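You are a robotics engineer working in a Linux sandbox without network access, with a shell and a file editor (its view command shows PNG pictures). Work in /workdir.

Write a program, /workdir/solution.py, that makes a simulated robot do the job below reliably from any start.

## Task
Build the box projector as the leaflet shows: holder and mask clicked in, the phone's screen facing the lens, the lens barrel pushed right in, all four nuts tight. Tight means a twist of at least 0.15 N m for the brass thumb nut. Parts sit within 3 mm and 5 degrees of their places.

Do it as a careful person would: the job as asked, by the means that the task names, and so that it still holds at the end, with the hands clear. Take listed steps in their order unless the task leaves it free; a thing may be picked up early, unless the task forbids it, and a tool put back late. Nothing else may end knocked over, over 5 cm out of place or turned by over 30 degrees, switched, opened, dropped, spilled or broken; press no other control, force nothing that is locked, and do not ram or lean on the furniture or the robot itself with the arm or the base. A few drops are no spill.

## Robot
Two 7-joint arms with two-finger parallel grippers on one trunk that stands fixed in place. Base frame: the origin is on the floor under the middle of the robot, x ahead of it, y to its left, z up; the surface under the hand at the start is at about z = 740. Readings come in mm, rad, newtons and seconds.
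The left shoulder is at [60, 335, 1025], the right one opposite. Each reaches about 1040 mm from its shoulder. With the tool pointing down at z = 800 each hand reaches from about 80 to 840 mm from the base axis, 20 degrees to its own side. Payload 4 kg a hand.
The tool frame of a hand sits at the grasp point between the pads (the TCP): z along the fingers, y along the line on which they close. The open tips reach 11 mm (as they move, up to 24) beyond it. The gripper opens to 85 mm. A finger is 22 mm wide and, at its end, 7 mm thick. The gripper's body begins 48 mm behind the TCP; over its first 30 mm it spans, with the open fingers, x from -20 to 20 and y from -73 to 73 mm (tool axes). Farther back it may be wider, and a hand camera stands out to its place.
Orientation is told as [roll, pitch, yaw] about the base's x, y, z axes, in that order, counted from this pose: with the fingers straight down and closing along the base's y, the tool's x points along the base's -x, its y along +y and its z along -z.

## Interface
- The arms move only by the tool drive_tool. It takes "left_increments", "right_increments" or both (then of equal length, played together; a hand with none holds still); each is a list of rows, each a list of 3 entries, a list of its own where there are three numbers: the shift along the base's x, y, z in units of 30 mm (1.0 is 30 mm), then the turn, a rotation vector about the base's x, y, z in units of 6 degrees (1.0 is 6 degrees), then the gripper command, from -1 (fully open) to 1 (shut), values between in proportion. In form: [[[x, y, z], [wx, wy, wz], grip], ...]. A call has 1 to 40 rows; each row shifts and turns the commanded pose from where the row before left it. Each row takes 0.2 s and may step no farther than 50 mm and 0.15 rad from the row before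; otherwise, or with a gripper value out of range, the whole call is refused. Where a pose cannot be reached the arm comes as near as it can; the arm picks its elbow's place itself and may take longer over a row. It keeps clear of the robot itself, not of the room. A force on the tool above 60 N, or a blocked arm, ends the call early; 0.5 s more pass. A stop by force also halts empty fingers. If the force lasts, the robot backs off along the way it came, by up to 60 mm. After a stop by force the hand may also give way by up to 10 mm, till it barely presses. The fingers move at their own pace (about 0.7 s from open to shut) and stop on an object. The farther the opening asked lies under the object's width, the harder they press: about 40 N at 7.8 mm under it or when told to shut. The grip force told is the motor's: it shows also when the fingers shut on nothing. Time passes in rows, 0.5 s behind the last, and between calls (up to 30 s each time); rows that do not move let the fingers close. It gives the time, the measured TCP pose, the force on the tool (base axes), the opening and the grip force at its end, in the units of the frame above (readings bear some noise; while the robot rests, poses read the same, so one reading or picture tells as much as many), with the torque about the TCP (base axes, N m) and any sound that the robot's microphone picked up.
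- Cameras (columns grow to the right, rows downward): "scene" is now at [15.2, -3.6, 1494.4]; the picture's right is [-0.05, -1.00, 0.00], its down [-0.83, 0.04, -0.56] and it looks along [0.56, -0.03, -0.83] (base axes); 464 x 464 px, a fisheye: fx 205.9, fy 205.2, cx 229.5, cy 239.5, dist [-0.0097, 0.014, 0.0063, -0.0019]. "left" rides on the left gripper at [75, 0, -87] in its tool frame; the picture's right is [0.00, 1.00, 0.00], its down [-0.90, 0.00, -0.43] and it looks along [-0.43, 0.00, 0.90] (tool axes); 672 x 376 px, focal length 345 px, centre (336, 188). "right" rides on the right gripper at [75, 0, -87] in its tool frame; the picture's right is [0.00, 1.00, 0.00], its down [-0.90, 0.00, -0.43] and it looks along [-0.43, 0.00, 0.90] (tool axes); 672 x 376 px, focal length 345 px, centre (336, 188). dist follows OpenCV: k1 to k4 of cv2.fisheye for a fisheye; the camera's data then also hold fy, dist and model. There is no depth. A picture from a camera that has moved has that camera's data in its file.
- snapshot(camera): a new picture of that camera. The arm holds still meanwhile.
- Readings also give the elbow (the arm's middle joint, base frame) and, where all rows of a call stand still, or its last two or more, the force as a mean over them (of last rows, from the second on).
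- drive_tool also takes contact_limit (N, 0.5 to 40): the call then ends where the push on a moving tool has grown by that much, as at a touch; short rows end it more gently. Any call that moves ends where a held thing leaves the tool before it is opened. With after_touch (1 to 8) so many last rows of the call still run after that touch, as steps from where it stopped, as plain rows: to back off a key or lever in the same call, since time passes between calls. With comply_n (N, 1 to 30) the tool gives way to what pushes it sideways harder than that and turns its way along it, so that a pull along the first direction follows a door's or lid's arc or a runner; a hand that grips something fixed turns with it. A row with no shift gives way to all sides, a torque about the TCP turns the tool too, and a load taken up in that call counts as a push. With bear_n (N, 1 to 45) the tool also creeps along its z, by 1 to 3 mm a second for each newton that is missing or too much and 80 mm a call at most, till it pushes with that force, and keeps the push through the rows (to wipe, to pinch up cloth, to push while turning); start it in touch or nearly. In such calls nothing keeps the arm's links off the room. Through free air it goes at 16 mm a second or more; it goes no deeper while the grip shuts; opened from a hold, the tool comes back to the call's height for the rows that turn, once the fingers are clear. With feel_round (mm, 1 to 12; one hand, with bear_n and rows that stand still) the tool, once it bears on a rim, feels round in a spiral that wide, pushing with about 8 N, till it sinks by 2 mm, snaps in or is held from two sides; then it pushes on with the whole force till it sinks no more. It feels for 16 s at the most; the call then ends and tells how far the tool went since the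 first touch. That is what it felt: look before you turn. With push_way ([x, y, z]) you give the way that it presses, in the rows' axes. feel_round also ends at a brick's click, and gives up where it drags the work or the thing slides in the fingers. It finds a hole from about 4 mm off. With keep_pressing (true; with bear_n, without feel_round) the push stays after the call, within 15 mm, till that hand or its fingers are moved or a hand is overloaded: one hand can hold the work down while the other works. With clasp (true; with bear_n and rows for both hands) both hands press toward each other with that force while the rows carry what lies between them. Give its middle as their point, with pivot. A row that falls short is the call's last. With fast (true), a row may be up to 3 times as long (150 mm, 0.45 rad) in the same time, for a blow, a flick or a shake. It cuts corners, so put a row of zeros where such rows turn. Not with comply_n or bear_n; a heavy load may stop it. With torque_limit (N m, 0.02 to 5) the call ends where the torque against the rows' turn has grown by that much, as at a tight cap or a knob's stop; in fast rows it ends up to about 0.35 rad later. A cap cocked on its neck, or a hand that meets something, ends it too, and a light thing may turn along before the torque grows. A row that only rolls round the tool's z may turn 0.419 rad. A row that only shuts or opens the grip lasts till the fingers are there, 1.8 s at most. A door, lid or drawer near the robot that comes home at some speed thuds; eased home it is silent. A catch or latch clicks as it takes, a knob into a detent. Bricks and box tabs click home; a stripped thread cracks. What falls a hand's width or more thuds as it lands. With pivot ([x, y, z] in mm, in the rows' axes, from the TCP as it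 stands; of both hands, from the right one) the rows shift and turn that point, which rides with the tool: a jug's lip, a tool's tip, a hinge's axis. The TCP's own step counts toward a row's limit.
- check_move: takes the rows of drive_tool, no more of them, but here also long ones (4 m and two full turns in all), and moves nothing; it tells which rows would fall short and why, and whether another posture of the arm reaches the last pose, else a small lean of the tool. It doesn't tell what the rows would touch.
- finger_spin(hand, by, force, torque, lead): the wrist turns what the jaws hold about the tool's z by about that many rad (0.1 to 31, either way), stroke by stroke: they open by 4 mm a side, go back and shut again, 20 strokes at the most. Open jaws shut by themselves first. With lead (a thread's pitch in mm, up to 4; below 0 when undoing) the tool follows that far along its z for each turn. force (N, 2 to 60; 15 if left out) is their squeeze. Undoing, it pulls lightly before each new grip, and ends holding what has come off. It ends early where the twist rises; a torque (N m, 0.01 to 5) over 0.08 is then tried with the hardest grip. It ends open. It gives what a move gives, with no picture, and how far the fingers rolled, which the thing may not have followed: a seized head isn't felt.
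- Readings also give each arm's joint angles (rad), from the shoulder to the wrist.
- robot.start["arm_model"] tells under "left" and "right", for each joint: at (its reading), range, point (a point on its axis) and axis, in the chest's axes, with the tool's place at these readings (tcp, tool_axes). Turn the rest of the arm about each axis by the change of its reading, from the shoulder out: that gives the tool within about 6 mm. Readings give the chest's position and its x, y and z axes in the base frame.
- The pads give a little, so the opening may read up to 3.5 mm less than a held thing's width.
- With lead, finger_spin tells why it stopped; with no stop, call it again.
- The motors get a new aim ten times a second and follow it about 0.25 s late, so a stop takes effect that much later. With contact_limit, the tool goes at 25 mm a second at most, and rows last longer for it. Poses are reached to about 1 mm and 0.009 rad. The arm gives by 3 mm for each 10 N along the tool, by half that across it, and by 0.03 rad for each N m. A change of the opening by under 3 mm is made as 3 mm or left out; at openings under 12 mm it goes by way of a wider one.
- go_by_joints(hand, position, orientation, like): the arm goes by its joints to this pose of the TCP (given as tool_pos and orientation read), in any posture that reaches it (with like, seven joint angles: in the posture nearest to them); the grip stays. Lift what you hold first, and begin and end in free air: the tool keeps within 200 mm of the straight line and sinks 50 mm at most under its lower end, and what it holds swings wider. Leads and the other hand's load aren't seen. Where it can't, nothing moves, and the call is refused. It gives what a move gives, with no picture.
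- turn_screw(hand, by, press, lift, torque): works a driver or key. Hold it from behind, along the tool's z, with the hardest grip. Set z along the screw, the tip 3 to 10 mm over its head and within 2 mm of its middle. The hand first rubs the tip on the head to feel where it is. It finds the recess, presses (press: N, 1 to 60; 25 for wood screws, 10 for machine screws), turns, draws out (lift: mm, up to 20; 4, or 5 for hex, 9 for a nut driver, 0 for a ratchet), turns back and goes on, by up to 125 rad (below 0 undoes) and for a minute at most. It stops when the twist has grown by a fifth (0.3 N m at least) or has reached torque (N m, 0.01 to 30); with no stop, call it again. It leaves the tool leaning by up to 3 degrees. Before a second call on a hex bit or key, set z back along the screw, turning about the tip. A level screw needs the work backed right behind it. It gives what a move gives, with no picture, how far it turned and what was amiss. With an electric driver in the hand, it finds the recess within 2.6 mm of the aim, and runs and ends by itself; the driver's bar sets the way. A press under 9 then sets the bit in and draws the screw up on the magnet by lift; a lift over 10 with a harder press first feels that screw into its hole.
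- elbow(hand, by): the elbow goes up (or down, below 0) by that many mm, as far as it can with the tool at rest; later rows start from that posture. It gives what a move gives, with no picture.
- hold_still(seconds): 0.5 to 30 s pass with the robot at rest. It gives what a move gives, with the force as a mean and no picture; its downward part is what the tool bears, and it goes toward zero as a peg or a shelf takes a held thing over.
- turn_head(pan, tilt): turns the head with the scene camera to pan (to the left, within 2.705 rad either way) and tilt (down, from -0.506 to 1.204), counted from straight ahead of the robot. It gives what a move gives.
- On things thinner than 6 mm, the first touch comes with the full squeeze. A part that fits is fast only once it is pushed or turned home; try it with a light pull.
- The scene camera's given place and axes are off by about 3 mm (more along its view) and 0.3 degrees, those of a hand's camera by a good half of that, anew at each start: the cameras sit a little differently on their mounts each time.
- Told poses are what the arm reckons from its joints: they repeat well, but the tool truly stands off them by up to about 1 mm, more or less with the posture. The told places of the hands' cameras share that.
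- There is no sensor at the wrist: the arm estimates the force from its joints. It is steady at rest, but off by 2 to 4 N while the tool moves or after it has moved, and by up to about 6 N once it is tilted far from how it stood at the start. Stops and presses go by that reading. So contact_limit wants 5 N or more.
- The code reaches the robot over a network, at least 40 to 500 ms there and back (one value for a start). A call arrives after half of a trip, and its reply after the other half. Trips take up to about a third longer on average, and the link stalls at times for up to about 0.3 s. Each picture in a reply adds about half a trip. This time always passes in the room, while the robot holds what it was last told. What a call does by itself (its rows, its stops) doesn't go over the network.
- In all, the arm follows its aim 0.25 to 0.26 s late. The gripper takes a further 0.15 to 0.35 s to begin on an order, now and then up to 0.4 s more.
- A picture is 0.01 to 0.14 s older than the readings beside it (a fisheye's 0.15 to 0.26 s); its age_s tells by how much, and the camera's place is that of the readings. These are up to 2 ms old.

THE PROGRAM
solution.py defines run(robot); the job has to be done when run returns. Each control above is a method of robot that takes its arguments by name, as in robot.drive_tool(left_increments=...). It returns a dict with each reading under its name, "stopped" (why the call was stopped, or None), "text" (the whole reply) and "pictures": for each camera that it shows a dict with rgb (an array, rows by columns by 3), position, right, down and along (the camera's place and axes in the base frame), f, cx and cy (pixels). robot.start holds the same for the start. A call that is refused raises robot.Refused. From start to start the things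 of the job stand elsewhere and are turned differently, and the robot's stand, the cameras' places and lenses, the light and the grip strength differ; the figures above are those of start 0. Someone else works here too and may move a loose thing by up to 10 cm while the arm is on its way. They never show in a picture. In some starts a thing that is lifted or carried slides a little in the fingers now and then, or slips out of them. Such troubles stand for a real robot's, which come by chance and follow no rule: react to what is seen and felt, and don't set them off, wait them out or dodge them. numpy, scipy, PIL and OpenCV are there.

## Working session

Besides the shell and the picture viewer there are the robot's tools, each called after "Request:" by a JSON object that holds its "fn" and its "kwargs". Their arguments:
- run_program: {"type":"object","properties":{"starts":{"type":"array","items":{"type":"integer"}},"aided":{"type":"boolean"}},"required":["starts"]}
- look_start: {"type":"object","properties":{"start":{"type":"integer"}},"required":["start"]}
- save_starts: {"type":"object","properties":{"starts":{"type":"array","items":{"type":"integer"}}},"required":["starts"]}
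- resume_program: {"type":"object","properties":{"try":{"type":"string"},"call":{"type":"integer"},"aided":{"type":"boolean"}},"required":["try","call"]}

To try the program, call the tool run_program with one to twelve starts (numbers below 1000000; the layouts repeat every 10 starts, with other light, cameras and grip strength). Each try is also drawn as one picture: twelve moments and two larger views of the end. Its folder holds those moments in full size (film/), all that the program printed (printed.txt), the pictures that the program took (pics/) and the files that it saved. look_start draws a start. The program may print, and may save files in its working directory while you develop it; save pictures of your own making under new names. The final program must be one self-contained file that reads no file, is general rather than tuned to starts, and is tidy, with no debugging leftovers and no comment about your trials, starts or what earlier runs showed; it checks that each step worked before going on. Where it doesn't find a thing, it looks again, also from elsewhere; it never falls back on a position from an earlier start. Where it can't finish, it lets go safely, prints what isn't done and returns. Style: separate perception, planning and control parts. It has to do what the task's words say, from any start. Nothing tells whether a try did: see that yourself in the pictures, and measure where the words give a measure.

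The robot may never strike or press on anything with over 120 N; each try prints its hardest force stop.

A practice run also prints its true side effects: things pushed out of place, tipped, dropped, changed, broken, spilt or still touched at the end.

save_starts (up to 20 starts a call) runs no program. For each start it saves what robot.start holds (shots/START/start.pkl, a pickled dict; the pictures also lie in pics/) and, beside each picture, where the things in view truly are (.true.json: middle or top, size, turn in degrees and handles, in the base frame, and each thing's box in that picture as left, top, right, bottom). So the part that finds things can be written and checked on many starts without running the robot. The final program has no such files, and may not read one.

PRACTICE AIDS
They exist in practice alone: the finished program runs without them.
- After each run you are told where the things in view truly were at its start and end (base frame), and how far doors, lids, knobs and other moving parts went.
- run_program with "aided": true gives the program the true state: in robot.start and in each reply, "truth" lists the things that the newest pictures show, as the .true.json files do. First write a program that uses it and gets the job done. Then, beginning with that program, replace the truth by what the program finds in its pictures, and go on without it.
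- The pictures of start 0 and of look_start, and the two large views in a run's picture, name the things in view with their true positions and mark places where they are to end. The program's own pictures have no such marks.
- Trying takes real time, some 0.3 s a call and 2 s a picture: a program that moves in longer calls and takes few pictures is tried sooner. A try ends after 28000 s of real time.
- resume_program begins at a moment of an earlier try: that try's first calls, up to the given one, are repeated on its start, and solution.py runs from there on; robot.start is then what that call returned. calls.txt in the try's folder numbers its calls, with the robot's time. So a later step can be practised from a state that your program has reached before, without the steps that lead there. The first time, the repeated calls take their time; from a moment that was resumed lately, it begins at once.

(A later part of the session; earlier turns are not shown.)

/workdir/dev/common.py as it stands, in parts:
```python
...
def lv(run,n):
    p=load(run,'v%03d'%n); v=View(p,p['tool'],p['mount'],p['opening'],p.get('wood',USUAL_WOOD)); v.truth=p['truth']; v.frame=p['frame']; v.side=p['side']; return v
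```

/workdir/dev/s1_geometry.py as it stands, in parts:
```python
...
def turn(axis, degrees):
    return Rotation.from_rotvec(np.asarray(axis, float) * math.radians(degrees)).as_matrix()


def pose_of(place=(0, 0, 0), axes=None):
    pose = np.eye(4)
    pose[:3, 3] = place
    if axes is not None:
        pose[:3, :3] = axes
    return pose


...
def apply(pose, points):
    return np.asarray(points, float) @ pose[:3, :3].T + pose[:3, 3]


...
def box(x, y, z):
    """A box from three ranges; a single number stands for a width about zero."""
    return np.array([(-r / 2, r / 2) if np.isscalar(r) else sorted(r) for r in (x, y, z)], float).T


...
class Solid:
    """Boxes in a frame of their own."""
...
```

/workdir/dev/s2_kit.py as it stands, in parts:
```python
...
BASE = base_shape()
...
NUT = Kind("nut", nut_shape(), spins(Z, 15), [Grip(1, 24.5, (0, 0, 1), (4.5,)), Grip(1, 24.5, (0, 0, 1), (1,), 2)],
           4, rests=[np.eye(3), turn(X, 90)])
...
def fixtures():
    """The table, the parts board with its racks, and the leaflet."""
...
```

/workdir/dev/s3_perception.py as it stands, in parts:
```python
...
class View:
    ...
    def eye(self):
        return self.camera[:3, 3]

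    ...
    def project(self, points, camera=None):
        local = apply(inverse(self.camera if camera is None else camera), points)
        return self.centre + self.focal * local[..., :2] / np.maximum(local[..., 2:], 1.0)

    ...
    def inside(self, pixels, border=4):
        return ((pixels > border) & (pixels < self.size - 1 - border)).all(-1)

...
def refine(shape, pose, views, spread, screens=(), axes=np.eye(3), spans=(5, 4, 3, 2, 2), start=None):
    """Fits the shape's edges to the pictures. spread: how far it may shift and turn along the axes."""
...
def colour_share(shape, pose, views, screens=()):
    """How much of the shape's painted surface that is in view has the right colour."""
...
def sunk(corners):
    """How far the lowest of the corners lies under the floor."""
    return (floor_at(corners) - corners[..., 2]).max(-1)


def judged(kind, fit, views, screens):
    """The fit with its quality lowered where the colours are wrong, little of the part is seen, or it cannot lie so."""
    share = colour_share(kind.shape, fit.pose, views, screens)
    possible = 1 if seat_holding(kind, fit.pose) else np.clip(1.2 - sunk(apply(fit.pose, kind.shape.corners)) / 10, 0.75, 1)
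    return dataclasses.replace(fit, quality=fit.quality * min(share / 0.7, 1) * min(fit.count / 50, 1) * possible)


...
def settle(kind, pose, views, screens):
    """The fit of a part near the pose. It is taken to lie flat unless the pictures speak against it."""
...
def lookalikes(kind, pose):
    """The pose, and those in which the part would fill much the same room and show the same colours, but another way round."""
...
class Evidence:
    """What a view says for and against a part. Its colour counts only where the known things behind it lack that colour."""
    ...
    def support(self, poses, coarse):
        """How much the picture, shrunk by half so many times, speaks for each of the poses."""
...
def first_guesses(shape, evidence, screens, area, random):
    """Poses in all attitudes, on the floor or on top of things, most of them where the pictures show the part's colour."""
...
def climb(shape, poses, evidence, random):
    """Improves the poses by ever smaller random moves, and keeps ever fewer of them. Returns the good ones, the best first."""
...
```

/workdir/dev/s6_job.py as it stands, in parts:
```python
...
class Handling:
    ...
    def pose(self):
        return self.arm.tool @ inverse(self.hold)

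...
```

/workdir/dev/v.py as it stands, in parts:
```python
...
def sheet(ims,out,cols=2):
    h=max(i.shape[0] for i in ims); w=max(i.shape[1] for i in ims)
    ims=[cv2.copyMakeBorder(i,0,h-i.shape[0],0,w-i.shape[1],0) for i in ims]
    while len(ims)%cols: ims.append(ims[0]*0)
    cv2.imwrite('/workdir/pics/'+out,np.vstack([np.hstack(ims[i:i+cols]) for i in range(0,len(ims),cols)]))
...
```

Request:
{"fn": "run_program", "kwargs": {"starts": [200,201,202,203,204,205,206,207,208,209,217,218], "aided": false}}

```text
start 200: the program ran to its end; ended at 2158 s after 821 calls; force stops 0; side effects: none; picture: runs/020_start200/film.png
truly, at the start (base frame, mm): white phone middle [715.0, -50.0, 778.0], turned 180.0 degrees; grooved corner post middle [394.0, 454.0, 750.0], turned -84.0 degrees; grooved corner post middle [410.0, 411.0, 780.0], turned 63.0 degrees; grooved corner post middle [539.0, 504.0, 789.0], turned 108.0 degrees; grooved corner post middle [342.0, 140.0, 780.0], turned 80.0 degrees; long blue panel middle [736.0, -280.0, 787.0], turned -90.0 degrees; long blue panel middle [692.0, -280.0, 787.0], turned -90.0 degrees; plain red panel middle [646.0, -310.0, 787.0], turned -90.0 degrees; red lens panel middle [575.0, -310.0, 787.0], turned -90.0 degrees; lens barrel middle [511.0, -170.0, 782.0], turned -90.0 degrees; projector lid middle [662.0, 377.0, 761.0], turned -90.0 degrees; teal phone holder middle [710.0, 130.0, 765.0], turned 0.0 degrees; black light mask middle [492.0, -310.0, 790.0], turned 0.0 degrees; brass thumb nut middle [480.0, 266.0, 756.0], turned -54.0 degrees; brass thumb nut middle [526.0, 323.0, 756.0], turned 13.0 degrees; brass thumb nut middle [645.0, 204.0, 756.0], turned -167.0 degrees
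truly, at the end (base frame, mm): grooved corner post middle [490.0, 154.0, 798.0], turned 90.0 degrees; grooved corner post middle [490.0, -42.0, 798.0], turned 0.0 degrees; long blue panel middle [490.0, 57.0, 799.0], turned -90.0 degrees; projector lid middle [559.0, 55.0, 850.0], turned -90.0 degrees; brass thumb nut middle [630.0, 154.0, 849.0], turned -140.0 degrees; brass thumb nut middle [490.0, 154.0, 849.0], turned 6.0 degrees
The projector is built.

start 201: the program ran to its end; ended at 2189 s after 802 calls; force stops 0; side effects: none; picture: runs/020_start201/film.png
truly, at the start (base frame, mm): white phone middle [765.0, 50.0, 778.0], turned 180.0 degrees; grooved corner post middle [550.0, 567.0, 789.0], turned -90.0 degrees; grooved corner post middle [461.0, 605.0, 780.0], turned -41.0 degrees; grooved corner post middle [496.0, 485.0, 780.0], turned 18.0 degrees; grooved corner post middle [624.0, 398.0, 789.0], turned -28.0 degrees; long blue panel middle [786.0, -180.0, 787.0], turned -90.0 degrees; long blue panel middle [742.0, -180.0, 787.0], turned -90.0 degrees; plain red panel middle [696.0, -210.0, 787.0], turned -90.0 degrees; red lens panel middle [625.0, -210.0, 787.0], turned -90.0 degrees; lens barrel middle [561.0, -70.0, 782.0], turned -90.0 degrees; projector lid middle [676.0, 544.0, 761.0], turned -88.0 degrees; teal phone holder middle [766.0, 186.0, 765.0], turned -23.0 degrees; black light mask middle [542.0, -210.0, 790.0], turned 0.0 degrees; brass thumb nut middle [495.0, 333.0, 747.0], turned -166.0 degrees; brass thumb nut middle [594.0, 347.0, 756.0], turned -100.0 degrees; brass thumb nut middle [644.0, 333.0, 756.0], turned -141.0 degrees
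truly, at the end (base frame, mm): grooved corner post middle [539.0, 253.0, 798.0], turned -180.0 degrees; grooved corner post middle [539.0, 57.0, 798.0], turned -90.0 degrees; long blue panel middle [540.0, 155.0, 799.0], turned -90.0 degrees; projector lid middle [608.0, 154.0, 850.0], turned 90.0 degrees; brass thumb nut middle [539.0, 253.0, 849.0], turned -166.0 degrees; brass thumb nut middle [679.0, 253.0, 849.0], turned 105.0 degrees
The projector is built.

start 202: the program ran to its end; ended at 2101 s after 796 calls; force stops 0; side effects: none; picture: runs/020_start202/film.png
truly, at the start (base frame, mm): white phone middle [715.0, -150.0, 778.0], turned 179.0 degrees; grooved corner post middle [418.0, 366.0, 780.0], turned 141.0 degrees; grooved corner post middle [444.0, 320.0, 780.0], turned -57.0 degrees; grooved corner post middle [423.0, 251.0, 780.0], turned 14.0 degrees; grooved corner post middle [406.0, 137.0, 750.0], turned -101.0 degrees; long blue panel middle [736.0, -380.0, 787.0], turned -90.0 degrees; long blue panel middle [692.0, -380.0, 787.0], turned -90.0 degrees; plain red panel middle [646.0, -410.0, 787.0], turned -90.0 degrees; red lens panel middle [575.0, -410.0, 787.0], turned -90.0 degrees; lens barrel middle [511.0, -270.0, 782.0], turned -90.0 degrees; projector lid middle [662.0, 277.0, 761.0], turned -90.0 degrees; teal phone holder middle [710.0, 30.0, 765.0], turned 0.0 degrees; black light mask middle [492.0, -410.0, 790.0], turned 0.0 degrees; brass thumb nut middle [358.0, 115.0, 747.0], turned -133.0 degrees; brass thumb nut middle [546.0, 123.0, 756.0], turned -90.0 degrees; brass thumb nut middle [602.0, 123.0, 756.0], turned -90.0 degrees
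truly, at the end (base frame, mm): grooved corner post middle [489.0, -142.0, 798.0], turned 90.0 degrees; grooved corner post middle [489.0, 54.0, 798.0], turned -180.0 degrees; long blue panel middle [489.0, -44.0, 799.0], turned -90.0 degrees; projector lid middle [559.0, -45.0, 850.0], turned -90.0 degrees; brass thumb nut middle [629.0, -142.0, 849.0], turned 34.0 degrees; brass thumb nut middle [629.0, 54.0, 849.0], turned 161.0 degrees; brass thumb nut middle [489.0, 54.0, 849.0], turned 42.0 degrees
The projector is built.

start 203: the program ran to its end; ended at 2015 s after 772 calls; force stops 0; side effects: none; picture: runs/020_start203/film.png
truly, at the start (base frame, mm): white phone middle [765.0, 0.0, 778.0], turned 180.0 degrees; grooved corner post middle [550.0, 517.0, 789.0], turned -90.0 degrees; grooved corner post middle [491.0, 502.0, 780.0], turned 16.0 degrees; grooved corner post middle [481.0, 423.0, 780.0], turned -157.0 degrees; grooved corner post middle [388.0, 171.0, 780.0], turned -162.0 degrees; long blue panel middle [786.0, -230.0, 787.0], turned -90.0 degrees; long blue panel middle [742.0, -230.0, 787.0], turned -90.0 degrees; plain red panel middle [696.0, -260.0, 787.0], turned -90.0 degrees; red lens panel middle [625.0, -260.0, 787.0], turned -90.0 degrees; lens barrel middle [561.0, -120.0, 782.0], turned -90.0 degrees; projector lid middle [714.0, 505.0, 761.0], turned 52.0 degrees; teal phone holder middle [760.0, 180.0, 765.0], turned 0.0 degrees; black light mask middle [542.0, -260.0, 790.0], turned 0.0 degrees; brass thumb nut middle [427.0, 301.0, 747.0], turned 139.0 degrees; brass thumb nut middle [591.0, 283.0, 756.0], turned -147.0 degrees; brass thumb nut middle [652.0, 273.0, 756.0], turned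 -90.0 degrees
truly, at the end (base frame, mm): grooved corner post middle [540.0, 204.0, 798.0], turned 180.0 degrees; grooved corner post middle [539.0, 8.0, 798.0], turned -179.0 degrees; long blue panel middle [539.0, 107.0, 799.0], turned 90.0 degrees; projector lid middle [610.0, 106.0, 850.0], turned -90.0 degrees; brass thumb nut middle [540.0, 204.0, 849.0], turned -126.0 degrees; brass thumb nut middle [680.0, 203.0, 849.0], turned -164.0 degrees
The projector is built.

start 204: the program ran to its end; ended at 2238 s after 810 calls; force stops 0; side effects: none; picture: runs/020_start204/film.png
truly, at the start (base frame, mm): white phone middle [715.0, -50.0, 778.0], turned 179.0 degrees; grooved corner post middle [414.0, 498.0, 780.0], turned -14.0 degrees; grooved corner post middle [402.0, 378.0, 750.0], turned 103.0 degrees; grooved corner post middle [441.0, 398.0, 780.0], turned -78.0 degrees; grooved corner post middle [329.0, 266.0, 780.0], turned 111.0 degrees; long blue panel middle [736.0, -280.0, 787.0], turned -90.0 degrees; long blue panel middle [692.0, -280.0, 787.0], turned -90.0 degrees; plain red panel middle [646.0, -310.0, 787.0], turned -90.0 degrees; red lens panel middle [575.0, -310.0, 787.0], turned -90.0 degrees; lens barrel middle [511.0, -170.0, 782.0], turned -90.0 degrees; projector lid middle [662.0, 377.0, 761.0], turned -90.0 degrees; teal phone holder middle [741.0, 91.0, 764.0], turned 1.0 degrees; black light mask middle [492.0, -310.0, 790.0], turned 0.0 degrees; brass thumb nut middle [452.0, 261.0, 751.0], turned 116.0 degrees; brass thumb nut middle [525.0, 268.0, 756.0], turned -23.0 degrees; brass thumb nut middle [602.0, 223.0, 756.0], turned -90.0 degrees
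truly, at the end (base frame, mm): grooved corner post middle [629.0, -42.0, 798.0], turned -1.0 degrees; grooved corner post middle [489.0, 155.0, 798.0], turned -90.0 degrees; grooved corner post middle [488.0, -41.0, 798.0], turned 91.0 degrees; long blue panel middle [489.0, 57.0, 799.0], turned -90.0 degrees; red lens panel middle [559.0, -41.0, 799.0], turned 180.0 degrees; lens barrel middle [559.0, -38.0, 798.0], turned 0.0 degrees; projector lid middle [559.0, 57.0, 850.0], turned -90.0 degrees; brass thumb nut middle [489.0, -42.0, 849.0], turned 158.0 degrees; brass thumb nut middle [629.0, -42.0, 849.0], turned 141.0 degrees
Trying again: the nut lies otherwise than it seemed.
Trying again: the nut lies otherwise than it seemed.
Trying again: the nut lies otherwise than it seemed.
Trying again: the nut lies otherwise than it seemed.
Trying again: the nut lies otherwise than it seemed.
Trying again: no free way for the arm.
Trying again: no free way for the arm.
Trying again: no free way for the arm.
Trying again: no free way for the arm.
Trying again: no free way for the arm.
Trying again: no free way for the arm.
Stopped: the nut could not be fitted. Not done: nut.

start 205: the program ran to its end; ended at 2609 s after 796 calls; force stops 0; side effects: none; picture: runs/020_start205/film.png
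truly, at the start (base frame, mm): white phone middle [765.0, 50.0, 778.0], turned 180.0 degrees; grooved corner post middle [463.0, 477.0, 780.0], turned 153.0 degrees; grooved corner post middle [550.0, 511.0, 789.0], turned -90.0 degrees; grooved corner post middle [473.0, 574.0, 780.0], turned -176.0 degrees; grooved corner post middle [602.0, 422.0, 789.0], turned 154.0 degrees; long blue panel middle [786.0, -180.0, 787.0], turned -90.0 degrees; long blue panel middle [742.0, -180.0, 787.0], turned -90.0 degrees; plain red panel middle [696.0, -210.0, 787.0], turned -90.0 degrees; red lens panel middle [625.0, -210.0, 787.0], turned -90.0 degrees; lens barrel middle [561.0, -70.0, 782.0], turned -90.0 degrees; projector lid middle [712.0, 477.0, 761.0], turned -90.0 degrees; teal phone holder middle [781.0, 303.0, 765.0], turned -3.0 degrees; black light mask middle [542.0, -210.0, 790.0], turned 0.0 degrees; brass thumb nut middle [501.0, 374.0, 751.0], turned 158.0 degrees; brass thumb nut middle [575.0, 335.0, 756.0], turned 126.0 degrees; brass thumb nut middle [652.0, 323.0, 756.0], turned -90.0 degrees
truly, at the end (base frame, mm): grooved corner post middle [537.0, 253.0, 798.0], turned 90.0 degrees; grooved corner post middle [537.0, 57.0, 798.0], turned 90.0 degrees; long blue panel middle [537.0, 155.0, 799.0], turned -90.0 degrees; projector lid middle [608.0, 155.0, 850.0], turned -90.0 degrees; brass thumb nut middle [538.0, 253.0, 849.0], turned 56.0 degrees; brass thumb nut middle [678.0, 253.0, 849.0], turned -151.0 degrees
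The projector is built.

start 206: the program ran to its end; ended at 2260 s after 795 calls; force stops 0; side effects: none; picture: runs/020_start206/film.png
truly, at the start (base frame, mm): white phone middle [765.0, -100.0, 778.0], turned 179.0 degrees; grooved corner post middle [450.0, 401.0, 750.0], turned 101.0 degrees; grooved corner post middle [601.0, 296.0, 789.0], turned -32.0 degrees; grooved corner post middle [462.0, 289.0, 780.0], turned 83.0 degrees; grooved corner post middle [405.0, 164.0, 780.0], turned 143.0 degrees; long blue panel middle [786.0, -330.0, 787.0], turned -90.0 degrees; long blue panel middle [742.0, -330.0, 787.0], turned -90.0 degrees; plain red panel middle [696.0, -360.0, 787.0], turned -90.0 degrees; red lens panel middle [625.0, -360.0, 787.0], turned -90.0 degrees; lens barrel middle [561.0, -220.0, 782.0], turned -90.0 degrees; projector lid middle [712.0, 327.0, 761.0], turned -90.0 degrees; teal phone holder middle [760.0, 80.0, 765.0], turned 0.0 degrees; black light mask middle [542.0, -360.0, 790.0], turned 0.0 degrees; brass thumb nut middle [464.0, 132.0, 747.0], turned -155.0 degrees; brass thumb nut middle [584.0, 212.0, 756.0], turned -54.0 degrees; brass thumb nut middle [652.0, 173.0, 756.0], turned -90.0 degrees
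truly, at the end (base frame, mm): grooved corner post middle [539.0, 103.0, 798.0], turned 0.0 degrees; grooved corner post middle [539.0, -93.0, 798.0], turned 0.0 degrees; long blue panel middle [538.0, 6.0, 799.0], turned -90.0 degrees; projector lid middle [608.0, 5.0, 850.0], turned -90.0 degrees; brass thumb nut middle [679.0, 103.0, 849.0], turned 159.0 degrees; brass thumb nut middle [539.0, 103.0, 849.0], turned -16.0 degrees
The projector is built.

start 207: the program ran to its end; ended at 2321 s after 801 calls; force stops 0; side effects: none; picture: runs/020_start207/film.png
truly, at the start (base frame, mm): white phone middle [765.0, -50.0, 778.0], turned 180.0 degrees; grooved corner post middle [599.0, 494.0, 789.0], turned 28.0 degrees; grooved corner post middle [493.0, 413.0, 780.0], turned 140.0 degrees; grooved corner post middle [452.0, 388.0, 750.0], turned 69.0 degrees; grooved corner post middle [577.0, 235.0, 789.0], turned -111.0 degrees; long blue panel middle [786.0, -280.0, 787.0], turned -90.0 degrees; long blue panel middle [742.0, -280.0, 787.0], turned -90.0 degrees; plain red panel middle [696.0, -310.0, 787.0], turned -90.0 degrees; red lens panel middle [625.0, -310.0, 787.0], turned -90.0 degrees; lens barrel middle [561.0, -170.0, 782.0], turned -90.0 degrees; projector lid middle [712.0, 377.0, 761.0], turned -90.0 degrees; teal phone holder middle [760.0, 130.0, 765.0], turned 0.0 degrees; black light mask middle [542.0, -310.0, 790.0], turned 0.0 degrees; brass thumb nut middle [450.0, 265.0, 747.0], turned -102.0 degrees; brass thumb nut middle [591.0, 305.0, 756.0], turned 147.0 degrees; brass thumb nut middle [633.0, 201.0, 756.0], turned 140.0 degrees
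truly, at the end (base frame, mm): grooved corner post middle [539.0, -42.0, 798.0], turned 90.0 degrees; grooved corner post middle [540.0, 153.0, 798.0], turned -90.0 degrees; long blue panel middle [539.0, 55.0, 799.0], turned -90.0 degrees; projector lid middle [609.0, 55.0, 850.0], turned -90.0 degrees; brass thumb nut middle [539.0, 153.0, 849.0], turned 159.0 degrees; brass thumb nut middle [679.0, 154.0, 849.0], turned 164.0 degrees
Trying again: the post lies otherwise than it seemed.
The projector is built.

start 208: the program ran to its end; ended at 2308 s after 823 calls; force stops 0; side effects: none; picture: runs/020_start208/film.png
truly, at the start (base frame, mm): white phone middle [765.0, 50.0, 778.0], turned 180.0 degrees; grooved corner post middle [461.0, 459.0, 780.0], turned 14.0 degrees; grooved corner post middle [591.0, 525.0, 789.0], turned 54.0 degrees; grooved corner post middle [591.0, 573.0, 789.0], turned -173.0 degrees; grooved corner post middle [454.0, 415.0, 750.0], turned 94.0 degrees; long blue panel middle [786.0, -180.0, 787.0], turned -90.0 degrees; long blue panel middle [742.0, -180.0, 787.0], turned -90.0 degrees; plain red panel middle [696.0, -210.0, 787.0], turned -90.0 degrees; red lens panel middle [625.0, -210.0, 787.0], turned -90.0 degrees; lens barrel middle [561.0, -70.0, 782.0], turned -90.0 degrees; projector lid middle [712.0, 477.0, 761.0], turned -90.0 degrees; teal phone holder middle [804.0, 264.0, 762.0], turned -169.0 degrees; black light mask middle [542.0, -210.0, 790.0], turned 0.0 degrees; brass thumb nut middle [393.0, 288.0, 747.0], turned 151.0 degrees; brass thumb nut middle [590.0, 355.0, 756.0], turned 81.0 degrees; brass thumb nut middle [647.0, 310.0, 756.0], turned -45.0 degrees
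truly, at the end (base frame, mm): grooved corner post middle [539.0, 58.0, 798.0], turned 90.0 degrees; grooved corner post middle [539.0, 254.0, 798.0], turned 0.0 degrees; long blue panel middle [539.0, 156.0, 799.0], turned -90.0 degrees; projector lid middle [610.0, 156.0, 850.0], turned -90.0 degrees; brass thumb nut middle [539.0, 253.0, 849.0], turned 27.0 degrees; brass thumb nut middle [679.0, 254.0, 849.0], turned 92.0 degrees
The projector is built.

start 209: the program ran to its end; ended at 2209 s after 816 calls; force stops 0; side effects: none; picture: runs/020_start209/film.png
truly, at the start (base frame, mm): white phone middle [715.0, -100.0, 778.0], turned 180.0 degrees; grooved corner post middle [418.0, 288.0, 780.0], turned -50.0 degrees; grooved corner post middle [429.0, 398.0, 780.0], turned 88.0 degrees; grooved corner post middle [420.0, 347.0, 780.0], turned -34.0 degrees; grooved corner post middle [391.0, 149.0, 780.0], turned 68.0 degrees; long blue panel middle [736.0, -330.0, 787.0], turned -90.0 degrees; long blue panel middle [692.0, -330.0, 787.0], turned -90.0 degrees; plain red panel middle [646.0, -360.0, 787.0], turned -90.0 degrees; red lens panel middle [575.0, -360.0, 787.0], turned -90.0 degrees; lens barrel middle [511.0, -220.0, 782.0], turned -90.0 degrees; projector lid middle [653.0, 417.0, 761.0], turned -90.0 degrees; teal phone holder middle [710.0, 80.0, 765.0], turned 0.0 degrees; black light mask middle [492.0, -360.0, 790.0], turned 0.0 degrees; brass thumb nut middle [371.0, 238.0, 747.0], turned -101.0 degrees; brass thumb nut middle [546.0, 173.0, 756.0], turned -90.0 degrees; brass thumb nut middle [602.0, 173.0, 756.0], turned -90.0 degrees
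truly, at the end (base frame, mm): grooved corner post middle [488.0, -92.0, 798.0], turned 90.0 degrees; grooved corner post middle [488.0, 104.0, 798.0], turned -91.0 degrees; long blue panel middle [488.0, 6.0, 799.0], turned -90.0 degrees; projector lid middle [558.0, 5.0, 850.0], turned -90.0 degrees; brass thumb nut middle [628.0, 104.0, 849.0], turned 179.0 degrees; brass thumb nut middle [488.0, 104.0, 849.0], turned 92.0 degrees
Trying again: the arm was stopped on its way: stopped (left hand): the held thing left the tool; the commanded pose is now the measured one.
The projector is built.

start 217: the program ran to its end; ended at 2188 s after 825 calls; force stops 0; side effects: none; picture: runs/020_start217/film.png
truly, at the start (base frame, mm): white phone middle [765.0, -50.0, 778.0], turned 180.0 degrees; grooved corner post middle [599.0, 494.0, 789.0], turned 28.0 degrees; grooved corner post middle [493.0, 413.0, 780.0], turned 139.0 degrees; grooved corner post middle [452.0, 388.0, 750.0], turned 69.0 degrees; grooved corner post middle [577.0, 235.0, 789.0], turned -111.0 degrees; long blue panel middle [786.0, -280.0, 787.0], turned -90.0 degrees; long blue panel middle [742.0, -280.0, 787.0], turned -90.0 degrees; plain red panel middle [696.0, -310.0, 787.0], turned -90.0 degrees; red lens panel middle [625.0, -310.0, 787.0], turned -90.0 degrees; lens barrel middle [561.0, -170.0, 782.0], turned -90.0 degrees; projector lid middle [712.0, 377.0, 761.0], turned -90.0 degrees; teal phone holder middle [760.0, 130.0, 765.0], turned 0.0 degrees; black light mask middle [542.0, -310.0, 790.0], turned 0.0 degrees; brass thumb nut middle [450.0, 265.0, 747.0], turned -102.0 degrees; brass thumb nut middle [591.0, 305.0, 756.0], turned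 147.0 degrees; brass thumb nut middle [633.0, 201.0, 756.0], turned 140.0 degrees
truly, at the end (base frame, mm): grooved corner post middle [539.0, -43.0, 798.0], turned -89.0 degrees; grooved corner post middle [539.0, 153.0, 798.0], turned -90.0 degrees; long blue panel middle [539.0, 55.0, 799.0], turned -90.0 degrees; projector lid middle [610.0, 55.0, 850.0], turned -90.0 degrees; brass thumb nut middle [539.0, 153.0, 849.0], turned 166.0 degrees
The projector is built.

start 218: the program ran to its end; ended at 2315 s after 830 calls; force stops 0; side effects: none; picture: runs/020_start218/film.png
truly, at the start (base frame, mm): white phone middle [765.0, 50.0, 778.0], turned 180.0 degrees; grooved corner post middle [461.0, 460.0, 780.0], turned 14.0 degrees; grooved corner post middle [591.0, 525.0, 789.0], turned 54.0 degrees; grooved corner post middle [591.0, 573.0, 789.0], turned -173.0 degrees; grooved corner post middle [454.0, 415.0, 750.0], turned 94.0 degrees; long blue panel middle [786.0, -180.0, 787.0], turned -90.0 degrees; long blue panel middle [742.0, -180.0, 787.0], turned -90.0 degrees; plain red panel middle [696.0, -210.0, 787.0], turned -90.0 degrees; red lens panel middle [625.0, -210.0, 787.0], turned -90.0 degrees; lens barrel middle [561.0, -70.0, 782.0], turned -90.0 degrees; projector lid middle [712.0, 477.0, 761.0], turned -90.0 degrees; teal phone holder middle [804.0, 265.0, 762.0], turned -169.0 degrees; black light mask middle [542.0, -210.0, 790.0], turned 0.0 degrees; brass thumb nut middle [590.0, 355.0, 756.0], turned 81.0 degrees; brass thumb nut middle [647.0, 310.0, 756.0], turned -45.0 degrees; brass thumb nut middle [716.0, 334.0, 756.0], turned -139.0 degrees
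truly, at the end (base frame, mm): grooved corner post middle [539.0, 58.0, 798.0], turned 90.0 degrees; grooved corner post middle [539.0, 254.0, 798.0], turned 0.0 degrees; long blue panel middle [539.0, 156.0, 799.0], turned -90.0 degrees; projector lid middle [609.0, 156.0, 850.0], turned -90.0 degrees; brass thumb nut middle [679.0, 254.0, 849.0], turned 0.0 degrees; brass thumb nut middle [539.0, 254.0, 849.0], turned -144.0 degrees
The projector is built.
```

```bash
cd /workdir/dev; ./lg 020 204 | grep -v '] \. ' | grep -i 'detected nut\|CARRY nut\|approach nut\|TROUBLE\|HOME nut' | cut -c1-200; ./lg 020 204 | grep 'choose' | tail -14 | tr '\n' ' '
```

```text
[66 164 472 62] detected nut [-168.03 41.96 -5.2] [-0. -0. 1.] q 0.89 1213
[66 164 472 62] detected nut [-213.03 -35.13 -5.08] [-0. 0. 1.] q 0.88 1068
[66 164 640 93] detected nut [-168.11 133.93 -5.21] [0. -0. 1.] q 0.90 539
[66 164 920 156] detected nut [-205.95 -108.71 -5.89] [0.32 0.43 -0.84] q 0.46 888
[581 1140 2332 246] CARRY nut left [-168.03 41.96 -4.99] -> [98. 70. 88.] cost 4.9 24.5 
[588 1160 2345 246] approach nut [0.62 -0.77 -0.7 -0.24 0.26 -0.09] q 0.88 82 
[591 1164 2349 246] approach nut [0.48 -0.89 -0.89 -0.35 0.44 -0.23] q 0.88 162 
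[633 1384 2871 250] HOME nut [0.16 0.05 -0.34 0.02 0.24 0.] q 0.93 163 
[633 1384 2873 252] CARRY nut left [-168.11 133.93 -4.99] -> [-98. 70. 88.] cost 2.9 24.5 
[639 1402 2890 253] approach nut [0.58 -1.2 -0.46 -0.13 0.21 -0.01] q 0.85 81 
[642 1406 2895 253] approach nut [0.39 -1.31 -1.24 -0.28 0.36 -0.] q 0.81 162 
[684 1623 3372 257] HOME nut [-0.23 -0.13 -0.03 -0.19 0.12 0.] q 0.87 162 
[684 1623 3373 258] CARRY nut left [-213.03 -35.13 -4.99] -> [98. -70. 88.] cost 3.5 24.5 
[690 1639 3381 258] approach nut [-0.51 0.25 -0.9 -0.09 0.24 -0.] q 0.88 81 
[693 1643 3384 258] approach nut [-0.76 0.15 -1.62 -0.29 0.38 0.11] q 0.86 162 
[737 1873 3964 263] HOME nut [-0.16 -0.02 -0.29 -0.13 -0.04 0.] q 0.89 163 
[737 1873 4009 307] CARRY nut right [-205.95 -108.71 -5.89] -> [0. -158.79 -9.12] cost 14.9 24.5 
[744 1926 4062 308] approach nut [1.19 -0.66 0.47 0.53 -0.14 -34.83] q 0.50 108 
[744 1926 4062 308] TROUBLE the nut lies otherwise than it seemed
[746 1930 4106 347] CARRY nut right [-204.76 -109.37 -5.42] -> [0. -158.79 -9.12] cost 23.8 24.5 
[751 1969 4142 347] approach nut [-1.02 0.82 -0.87 -0.35 0.06 36.69] q 0.49 107 
[751 1969 4142 347] TROUBLE the nut lies otherwise than it seemed
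[753 1973 4191 392] CARRY nut right [-205.78 -108.55 -6.29] -> [0. -158.79 -9.12] cost 16.7 24.5 
[758 2012 4229 392] approach nut [0.87 -0.99 0.58 0.41 -0.07 -38.79] q 0.48 108 
[758 2012 4229 392] TROUBLE the nut lies otherwise than it seemed
[760 2017 4279 437] CARRY nut right [-204.91 -109.54 -5.72] -> [0. -158.79 -9.12] cost 30.8 24.5 
[765 2056 4314 437] approach nut [-0.6 1.18 -0.95 -0.18 0.07 27.41] q 0.60 108 
[765 2056 4314 437] TROUBLE the nut lies otherwise than it seemed
[767 2060 4359 478] CARRY nut right [-205.5 -108.36 -6.66] -> [0. -158.79 -9.12] cost 15.4 24.5 
[772 2098 4395 478] approach nut [-0.44 -0.02 0.06 0.16 -0.07 6.14] q 0.57 108 
[775 2103 4401 478] approach nut [-0.55 -0.12 -0.07 0.16 -0.08 8.54] q 0.46 215 
[775 2103 4401 478] TROUBLE the nut lies otherwise than it seemed
[777 2108 4440 514] CARRY nut right [-206.06 -108.47 -6.73] -> [0. -158.79 -9.12] cost 17.4 24.5 
[782 2145 4482 514] approach nut [0.53 -0.01 -0.03 0.18 -0.02 0.15] q 0.57 108 
[785 2149 4488 515] approach nut [0.37 0.09 -0.15 0.13 -0.02 1.22] q 0.47 215 
[794 2176 4544 521] CARRY nut right [0.89 -158.19 -9.12] -> [0. -157.3 -14.] cost 22.7 24.5 
[796 2185 4554 521] TROUBLE no free way for the arm
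[797 2187 4561 527] CARRY nut right [0.89 -158.19 -9.12] -> [0. -157.3 -14.] cost 28.7 24.5 
[798 2194 4567 527] TROUBLE no free way for the arm
[799 2196 4574 533] CARRY nut right [0.89 -158.19 -9.12] -> [0. -157.3 -14.] cost 34.7 24.5 
[800 2202 4581 533] TROUBLE no free way for the arm
[801 2204 4588 539] CARRY nut right [0.89 -158.19 -9.12] -> [0. -157.3 -14.] cost 40.7 24.5 
[802 2210 4595 539] TROUBLE no free way for the arm
[803 2212 4605 546] CARRY nut right [0.89 -158.19 -9.12] -> [0. -157.3 -14.] cost 46.7 24.5 
[804 2220 4610 546] TROUBLE no free way for the arm
[805 2222 4617 552] CARRY nut right [0.89 -158.19 -9.12] -> [0. -157.3 -14.] cost 52.7 24.5 
[806 2228 4622 552] TROUBLE no free way for the arm
[633 1384 2871 250] . choose c016 [684 1623 3372 257] . choose c017 [737 1873 3964 263] . choose c018 [746 1930 4066 308] . choose c019 [753 1973 4147 347] . choose c020 [760 2017 4234 392] . choose c021 [767 2060 4319 437] . choose c022 [777 2108 4404 478] . choose c023 [794 2176 4538 515] . choose c024 [797 2187 4555 521] . choose c025 [799 2196 4569 527] . choose c026 [801 2204 4583 533] . choose c027 [803 2212 4597 539] . choose c028 [805 2222 4612 546] . choose c029 
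```

```bash
cd /workdir/dev; export OMP_NUM_THREADS=1; ./lg 020 204 0 66 | grep -v '] \. ' | grep -v 'rack' | cut -c1-330 | tail -32; ./lg 020 204 737 797 | grep 'look' | awk '{print $1,$7,$8}' | tr '\n' ' '; ./lg 020 204 786 797 | cut -c1-200
```

```text
[0 0 0 1] DROPS {}
[18 50 46 2] calibrated left [1.26 -0.98 -3.34 -0.05 0.02 -0.13] [0.86 -0.49 3.67 0.01 0.01 0.16]
[35 100 91 3] calibrated right [-1.76 0.39 3.47 -0.1 0.11 0.04] [2.28 -0.1 2.79 -0.01 -0.01 -0.03]
[66 164 211 16] climbed [([-322.0, 101.0, 0.0], np.float64(9.41)), ([13.0, -2.0, 15.0], np.float64(1.4)), ([-281.0, 67.0, 42.0], np.float64(1.32)), ([-14.0, -3.0, 17.0], np.float64(1.22)), ([-316.0, 85.0, 2.0], np.float64(0.8))]
[66 164 218 18] fits [([-322.0, 101.0, 0.0], np.float64(0.77)), ([-322.0, 101.0, 0.0], np.float64(0.77)), ([-309.0, 92.0, -1.0], np.float64(0.36)), ([-318.0, 109.0, 0.0], np.float64(0.09)), ([0.0, -1.0, 93.0], np.float64(0.05)), ([2.0, -1.0, 90.0], np.float64(0.0)), ([3.0, -1.0, 91.0], np.float64(0.0))]
[66 164 218 18] detected lid [-321.82 101.2 0.3] [-0. 0. 1.] q 0.77 2047
[66 164 261 27] climbed [([-37.0, 181.0, 3.0], np.float64(16.1)), ([-36.0, 179.0, 3.0], np.float64(15.41)), ([-22.0, 179.0, 17.0], np.float64(7.51)), ([1.0, 221.0, -2.0], np.float64(2.29)), ([-12.0, 218.0, -1.0], np.float64(2.19))]
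[66 164 321 38] fits [([-36.0, 181.0, 3.0], np.float64(0.84)), ([-36.0, 181.0, 3.0], np.float64(0.84)), ([-36.0, 181.0, 3.0], np.float64(0.84)), ([-36.0, 178.0, 7.0], np.float64(0.46)), ([-36.0, 185.0, 2.0], np.float64(0.42)), ([-36.0, 185.0, 2.0], np.float64(0.42)), ([-36.0, 189.0, 4.0], np.float64(0.41)), ([-36.0, 182.0, 6.0],
[66 164 321 38] detected holder [-36.09 180.99 3.28] [0. -0. 1.] q 0.84 2187
[66 164 438 55] climbed [([-168.0, 43.0, -5.0], np.float64(25.56)), ([-213.0, -35.0, -4.0], np.float64(22.02)), ([-206.0, -110.0, -10.0], np.float64(11.54)), ([-168.0, 134.0, -4.0], np.float64(11.26)), ([-102.0, -68.0, 11.0], np.float64(-0.54))]
[66 164 472 62] fits [([-168.0, 42.0, -5.0], np.float64(0.89)), ([-168.0, 42.0, -5.0], np.float64(0.89)), ([-213.0, -35.0, -5.0], np.float64(0.88)), ([-213.0, -35.0, -5.0], np.float64(0.88)), ([-169.0, 42.0, -3.0], np.float64(0.59)), ([-169.0, 42.0, -3.0], np.float64(0.59)), ([-214.0, -35.0, -2.0], np.float64(0.58)), ([-214.0, -
[66 164 472 62] detected nut [-168.03 41.96 -5.2] [-0. -0. 1.] q 0.89 1213
[66 164 472 62] detected nut [-213.03 -35.13 -5.08] [-0. 0. 1.] q 0.88 1068
[66 164 553 76] climbed [([-206.0, -108.0, -10.0], np.float64(11.55)), ([-167.0, 133.0, -5.0], np.float64(11.27)), ([-165.0, 41.0, 2.0], np.float64(7.19)), ([-211.0, -35.0, 2.0], np.float64(6.81)), ([-209.0, -36.0, 2.0], np.float64(6.6))]
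[66 164 599 85] fits [([-168.0, 134.0, -5.0], np.float64(0.9)), ([-168.0, 134.0, -5.0], np.float64(0.9)), ([-168.0, 42.0, -5.0], np.float64(0.89)), ([-168.0, 42.0, -5.0], np.float64(0.89)), ([-168.0, 42.0, -5.0], np.float64(0.89)), ([-213.0, -35.0, -5.0], np.float64(0.88)), ([-213.0, -35.0, -5.0], np.float64(0.88)), ([-213.0, -3
[66 164 640 93] detected nut [-168.11 133.93 -5.21] [0. -0. 1.] q 0.90 539
[66 164 716 107] climbed [([-206.0, -109.0, -9.0], np.float64(11.5)), ([-165.0, 41.0, 1.0], np.float64(7.59)), ([-210.0, -36.0, 2.0], np.float64(6.65)), ([-210.0, -36.0, 1.0], np.float64(6.53)), ([-166.0, 131.0, 1.0], np.float64(3.34))]
[66 164 745 112] fits [([-168.0, 134.0, -5.0], np.float64(0.9)), ([-168.0, 134.0, -5.0], np.float64(0.9)), ([-168.0, 134.0, -5.0], np.float64(0.9)), ([-168.0, 42.0, -5.0], np.float64(0.89)), ([-168.0, 42.0, -5.0], np.float64(0.89)), ([-168.0, 42.0, -5.0], np.float64(0.89)), ([-213.0, -35.0, -5.0], np.float64(0.88)), ([-213.0, -3
[66 164 827 129] climbed [([-205.0, -108.0, -8.0], np.float64(11.56)), ([-165.0, 40.0, 2.0], np.float64(7.57)), ([-210.0, -35.0, 1.0], np.float64(6.73)), ([-167.0, 132.0, 2.0], np.float64(3.42)), ([206.0, -62.0, 7.0], np.float64(1.05))]
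[66 164 836 131] fits [([-168.0, 134.0, -5.0], np.float64(0.9)), ([-168.0, 134.0, -5.0], np.float64(0.9)), ([-168.0, 134.0, -5.0], np.float64(0.9)), ([-168.0, 42.0, -5.0], np.float64(0.89)), ([-168.0, 42.0, -5.0], np.float64(0.89)), ([-168.0, 42.0, -5.0], np.float64(0.89)), ([-213.0, -35.0, -5.0], np.float64(0.88)), ([-213.0, -3
[66 164 892 147] climbed [([-206.0, -109.0, -10.0], np.float64(11.88)), ([-165.0, 41.0, 1.0], np.float64(7.66)), ([-210.0, -35.0, 2.0], np.float64(6.59)), ([-209.0, -36.0, 2.0], np.float64(6.55)), ([-167.0, 132.0, 1.0], np.float64(3.48))]
[66 164 899 149] fits [([-168.0, 134.0, -5.0], np.float64(0.9)), ([-168.0, 134.0, -5.0], np.float64(0.9)), ([-168.0, 134.0, -5.0], np.float64(0.9)), ([-168.0, 42.0, -5.0], np.float64(0.89)), ([-168.0, 42.0, -5.0], np.float64(0.89)), ([-168.0, 42.0, -5.0], np.float64(0.89)), ([-213.0, -35.0, -5.0], np.float64(0.88)), ([-213.0, -3
[66 164 920 156] detected nut [-205.95 -108.71 -5.89] [0.32 0.43 -0.84] q 0.46 888
[66 164 935 165] climbed [([-322.0, -158.0, -11.0], np.float64(4.53)), ([-341.0, -119.0, 21.0], np.float64(3.4)), ([-342.0, -120.0, 20.0], np.float64(3.23)), ([-322.0, -145.0, -4.0], np.float64(3.03)), ([-443.0, -147.0, 19.0], np.float64(2.4))]
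[66 164 938 167] fits [([-323.0, -158.0, -10.0], np.float64(0.8)), ([-323.0, -158.0, -10.0], np.float64(0.8)), ([-323.0, -158.0, -10.0], np.float64(0.8)), ([-342.0, -120.0, 20.0], np.float64(0.71)), ([-342.0, -120.0, 20.0], np.float64(0.71)), ([-342.0, -120.0, 20.0], np.float64(0.71)), ([-322.0, -143.0, -3.0], np.float64(0.31)),
[66 164 938 167] detected post [-322.57 -158.06 -9.82] [0. 1. -0.] q 0.80 613
[66 164 938 167] detected post [-342.24 -119.71 19.68] [-0.01 -0. -1.] q 0.71 678
[66 164 942 170] climbed [([-443.0, -147.0, 17.0], np.float64(2.37)), ([369.0, 100.0, 0.0], np.float64(1.98)), ([353.0, 102.0, 6.0], np.float64(1.84)), ([-210.0, -231.0, 23.0], np.float64(1.73)), ([347.0, 157.0, 18.0], np.float64(1.6))]
[66 164 949 175] fits [([-323.0, -158.0, -10.0], np.float64(0.8)), ([-323.0, -158.0, -10.0], np.float64(0.8)), ([-323.0, -158.0, -10.0], np.float64(0.8)), ([-323.0, -158.0, -10.0], np.float64(0.8)), ([-442.0, -147.0, 19.0], np.float64(0.79)), ([-442.0, -147.0, 19.0], np.float64(0.76)), ([-342.0, -120.0, 20.0], np.float64(0.71)),
[66 164 952 179] detected post [-441.66 -146.81 19.27] [-0. -0. 1.] q 0.79 469
[66 164 953 179] detected post [-210.42 -231.22 19.4] [0. -0. -1.] q 0.68 405
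[66 164 953 180] CARRY holder left [-36.09 180.99 3.58] -> [-62. 0. 7.3] cost 4.8 26 
[737 r v222 [744 r v223 [751 r v224 [758 r v225 [765 r v226 [772 r v227 [775 r v228 [782 r v229 [785 r v230 [786 2152 4491 515] . drive r {'contact_limit': 8.0} [440.1, 260.4, 769.7] F [-0.7, -2.2, 0.0] T [0.21, -0.2, 0.34] o 48.4 q [0.99 1.12 -0.5 1.24 1.34 0.98 -2.04] 
[787 2153 4496 515] . drive r [439.9, 260.5, 770.2] F [-1.0, -2.4, 0.2] T [0.24, -0.23, 0.34] o 24.4 q [0.99 1.12 -0.5 1.24 1.34 0.98 -2.04] 
[788 2155 4499 515] . drive r {'contact_limit': 20} [440.4, 260.5, 794.9] F [-0.6, -1.5, -0.2] T [0.15, -0.22, 0.18] o 24.4 q [0.98 1.08 -0.51 1.24 1.31 1.01 -2.] 
[789 2157 4503 515] . drive r [440.8, 260.5, 903.2] F [0.9, -3.0, 0.1] T [0.33, 0.02, 0.17] o 24.4 q [0.95 0.94 -0.59 1.17 1.19 1.15 -1.81] 
[790 2164 4518 515] . go_by r dq 0.01 [400.0, 62.5, 905.3] F [0.4, -0.9, -2.6] T [-0.02, 0.1, -0.08] o 24.4 q [0.89 0.87 -0.21 1.06 0.34 1.57 0.46] 
[791 2170 4529 515] . drive r {'contact_limit': 10} [400.2, 63.0, 780.2] F [-2.1, 0.5, -2.6] T [-0.12, -0.27, 0.09] o 24.4 q [0.9 1.03 -0.18 1.16 0.37 1.33 0.39] 
[792 2173 4534 515] . drive r {'contact_limit': 6} [400.5, 62.6, 767.9] F [-1.9, -0.8, -2.8] T [0.0, -0.1, 0.02] o 24.4 q [0.9 1.05 -0.18 1.16 0.37 1.31 0.38] ['stopped in row 12 (right hand): the for
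[793 2174 4536 515] . drive r [400.5, 62.7, 768.0] F [-1.8, -0.7, -2.7] T [-0.01, -0.1, 0.02] o 40.5 q [0.9 1.05 -0.18 1.16 0.37 1.31 0.38] 
[794 2176 4538 515] . drive r [399.7, 89.6, 833.0] F [-2.5, -1.6, -1.6] T [-0.02, -0.27, 0.06] o 40.5 q [0.93 1.01 -0.19 1.01 0.35 1.49 0.41] 
[794 2176 4538 515] . choose c024
[794 2176 4544 521] CARRY nut right [0.89 -158.19 -9.12] -> [0. -157.3 -14.] cost 22.7 24.5 
[795 2184 4552 521] . drive r [399.8, 116.6, 900.8] F [-0.9, 0.1, -1.7] T [-0.08, 0.07, 0.11] o 40.5 q [0.96 1. -0.19 0.79 0.34 1.72 0.46] 
[796 2185 4553 521] . drive r [399.9, 116.6, 900.7] F [-0.9, 0.0, -1.6] T [-0.08, 0.06, 0.12] o 48.4 q [0.96 1. -0.19 0.79 0.34 1.72 0.46] 
[796 2185 4554 521] TROUBLE no free way for the arm
[797 2187 4555 521] . choose c025
[797 2187 4561 527] CARRY nut right [0.89 -158.19 -9.12] -> [0. -157.3 -14.] cost 28.7 24.5 
```

```bash
cd /workdir/dev; export OMP_NUM_THREADS=1; cat > t_s.py <<'EOF'
from common import *
run='020_start204'
vs=[lv(run,n) for n in range(0,24)]
P=np.array([-206,-109,-9.5])
ims=[]
for n,v in [*enumerate(vs),*[(n,lv(run,n)) for n in (223,224,226,228,230)]]:
    if n<11: continue
    px=v.project(P[None])[0]
    if v.inside(px,20):
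        s=np.linalg.norm(v.eye-P)/345*220/45; M=np.array([[s,0,110-s*px[0]],[0,s,110-s*px[1]]])
        im=cv2.warpAffine(v.rgb[...,::-1].copy(),M,(220,220),flags=cv2.INTER_CUBIC); cv2.putText(im,'%d %s'%(n,v.side[0]),(3,15),0,.5,(0,255,0)); ims.append(im)
sheet(ims,'v.png',6)
EOF
python t_s.py
```

```text
(no output)
```

View /workdir/pics/v.png

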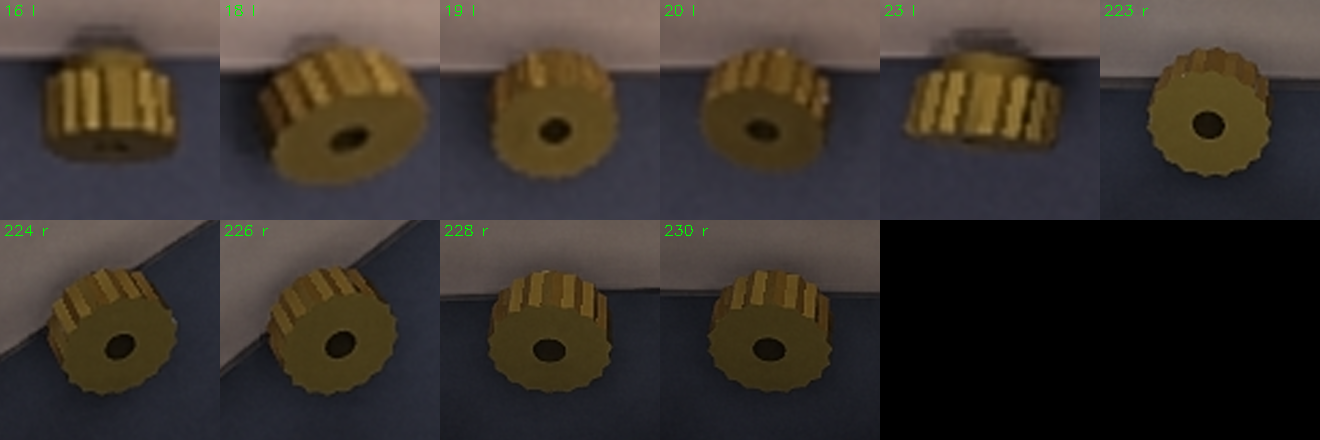

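```bash
cd /workdir/dev; export OMP_NUM_THREADS=1; cat > t_s.py <<'EOF'
from common import *
import common,time
run='020_start204'
print([ (n,lv(run,n).side[0]) for n in range(9,25)])
vs=[lv(run,n) for n in range(11,21)]
ground=[Solid(BASE.boxes,np.eye(4)),*fixtures()]
best=[]
for tilt in range(20,91,10):
    p=pose_of((-206,-109,-9.5),turn(X,tilt))
    f=refine(NUT.shape,p,vs,(3,3,3,6,6,6),ground,spans=(4,3,2,2)); j=judged(NUT,f,vs,ground)
    print(tilt,f.pose[:3,3],f.pose[:3,2],'raw %.2f judged %.2f'%(f.quality,j.quality),f.count,'sunk %.1f'%sunk(apply(f.pose,NUT.shape.corners)),'share %.2f'%colour_share(NUT.shape,f.pose,vs,ground))
    best.append((f.quality,f.pose))
true=max(best,key=lambda b:b[0])[1]
ev=[Evidence(v,NUT.shape,ground,[]) for v in vs]
print('support true',[sum(e.support(true[None],c) for e in ev) for c in (2,1,0)])
rng=np.random.default_rng(0)
for k in range(3):
    ps=climb(NUT.shape,first_guesses(NUT.shape,ev,ground,box((-240,-170),(-140,-80),0),rng),ev,rng)
    print([(p[:3,3].round().tolist(),p[:3,2].round(1).tolist(),round(float(sum(e.support(p[None],0) for e in ev)[0]),1)) for p in ps[:6]])
    print([round(settle(NUT,v,vs,ground).quality,2) for p in ps[:6] for v in lookalikes(NUT,p)])
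EOF
python t_s.py
```

```text
[(9, 'r'), (10, 'r'), (11, 'r'), (12, 'r'), (13, 'r'), (14, 'r'), (15, 'l'), (16, 'l'), (17, 'l'), (18, 'l'), (19, 'l'), (20, 'l'), (21, 'l'), (22, 'l'), (23, 'l'), (24, 'r')]
20 [-206.53 -109.8    -8.51] [-0.05 -0.17  0.98] raw 0.57 judged 0.57 351 sunk -0.9 share 0.93
30 [-205.84 -108.31   -9.53] [-0.02 -0.76  0.65] raw 0.79 judged 0.79 397 sunk 0.2 share 0.94
40 [-205.74 -108.29   -9.6 ] [-0.03 -0.76  0.65] raw 0.78 judged 0.78 397 sunk 0.3 share 0.93
50 [-205.75 -108.29   -9.61] [-0.03 -0.76  0.65] raw 0.80 judged 0.80 397 sunk 0.3 share 0.93
60 [-205.73 -108.28   -9.63] [-0.03 -0.76  0.64] raw 0.79 judged 0.79 395 sunk 0.3 share 0.94
70 [-205.87 -108.28   -7.47] [-0.04 -0.82  0.57] raw 0.68 judged 0.68 400 sunk -1.4 share 0.94
80 [-206.   -108.26   -7.19] [-0.03 -0.87  0.5 ] raw 0.64 judged 0.64 434 sunk -1.5 share 0.97
90 [-206.15 -108.4    -6.68] [ 0.01 -1.   -0.05] raw 0.45 judged 0.45 438 sunk -2.1 share 0.88
support true [array([5.58]), array([5.74]), array([5.45])]
[([-212.0, -36.0, -3.0], [0.3, 0.2, -1.0], 7.4), ([-213.0, -37.0, 1.0], [0.0, 0.0, -1.0], 7.3), ([-205.0, -109.0, -9.0], [-0.1, -0.0, 1.0], 6.5), ([-205.0, -108.0, -9.0], [-0.1, 0.0, 1.0], 6.4), ([-206.0, -108.0, -10.0], [0.0, 0.0, 1.0], 6.4), ([-206.0, -109.0, -9.0], [-0.0, 0.0, 1.0], 6.4)]
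[np.float64(0.55), np.float64(0.82), np.float64(0.55), np.float64(0.83), np.float64(0.41), np.float64(0.35), np.float64(0.4), np.float64(0.31), np.float64(0.42), np.float64(0.36), np.float64(0.4), np.float64(0.32)]
[([-213.0, -37.0, -3.0], [0.1, 0.3, 1.0], 8.6), ([-213.0, -37.0, -1.0], [0.1, -0.2, -1.0], 7.4), ([-206.0, -109.0, -13.0], [0.0, 0.5, 0.9], 6.8), ([-206.0, -109.0, -10.0], [-0.1, 0.5, 0.8], 6.6), ([-205.0, -110.0, -13.0], [0.0, 0.4, 0.9], 6.5), ([-206.0, -108.0, -8.0], [0.1, 0.1, 1.0], 6.4)]
[np.float64(0.83), np.float64(0.5), np.float64(0.55), np.float64(0.82), np.float64(0.5), np.float64(0.44), np.float64(0.51), np.float64(0.5), np.float64(0.48), np.float64(0.45), np.float64(0.41), np.float64(0.38)]
[([-206.0, -109.0, -10.0], [-0.1, -0.1, 1.0], 6.5), ([-206.0, -109.0, -10.0], [-0.1, -0.1, 1.0], 6.5), ([-205.0, -108.0, -10.0], [0.0, -0.0, 1.0], 6.4), ([-206.0, -109.0, -9.0], [0.0, 0.0, 1.0], 6.4)]
[np.float64(0.41), np.float64(0.39), np.float64(0.41), np.float64(0.37), np.float64(0.41), np.float64(0.42), np.float64(0.42), np.float64(0.38)]
```

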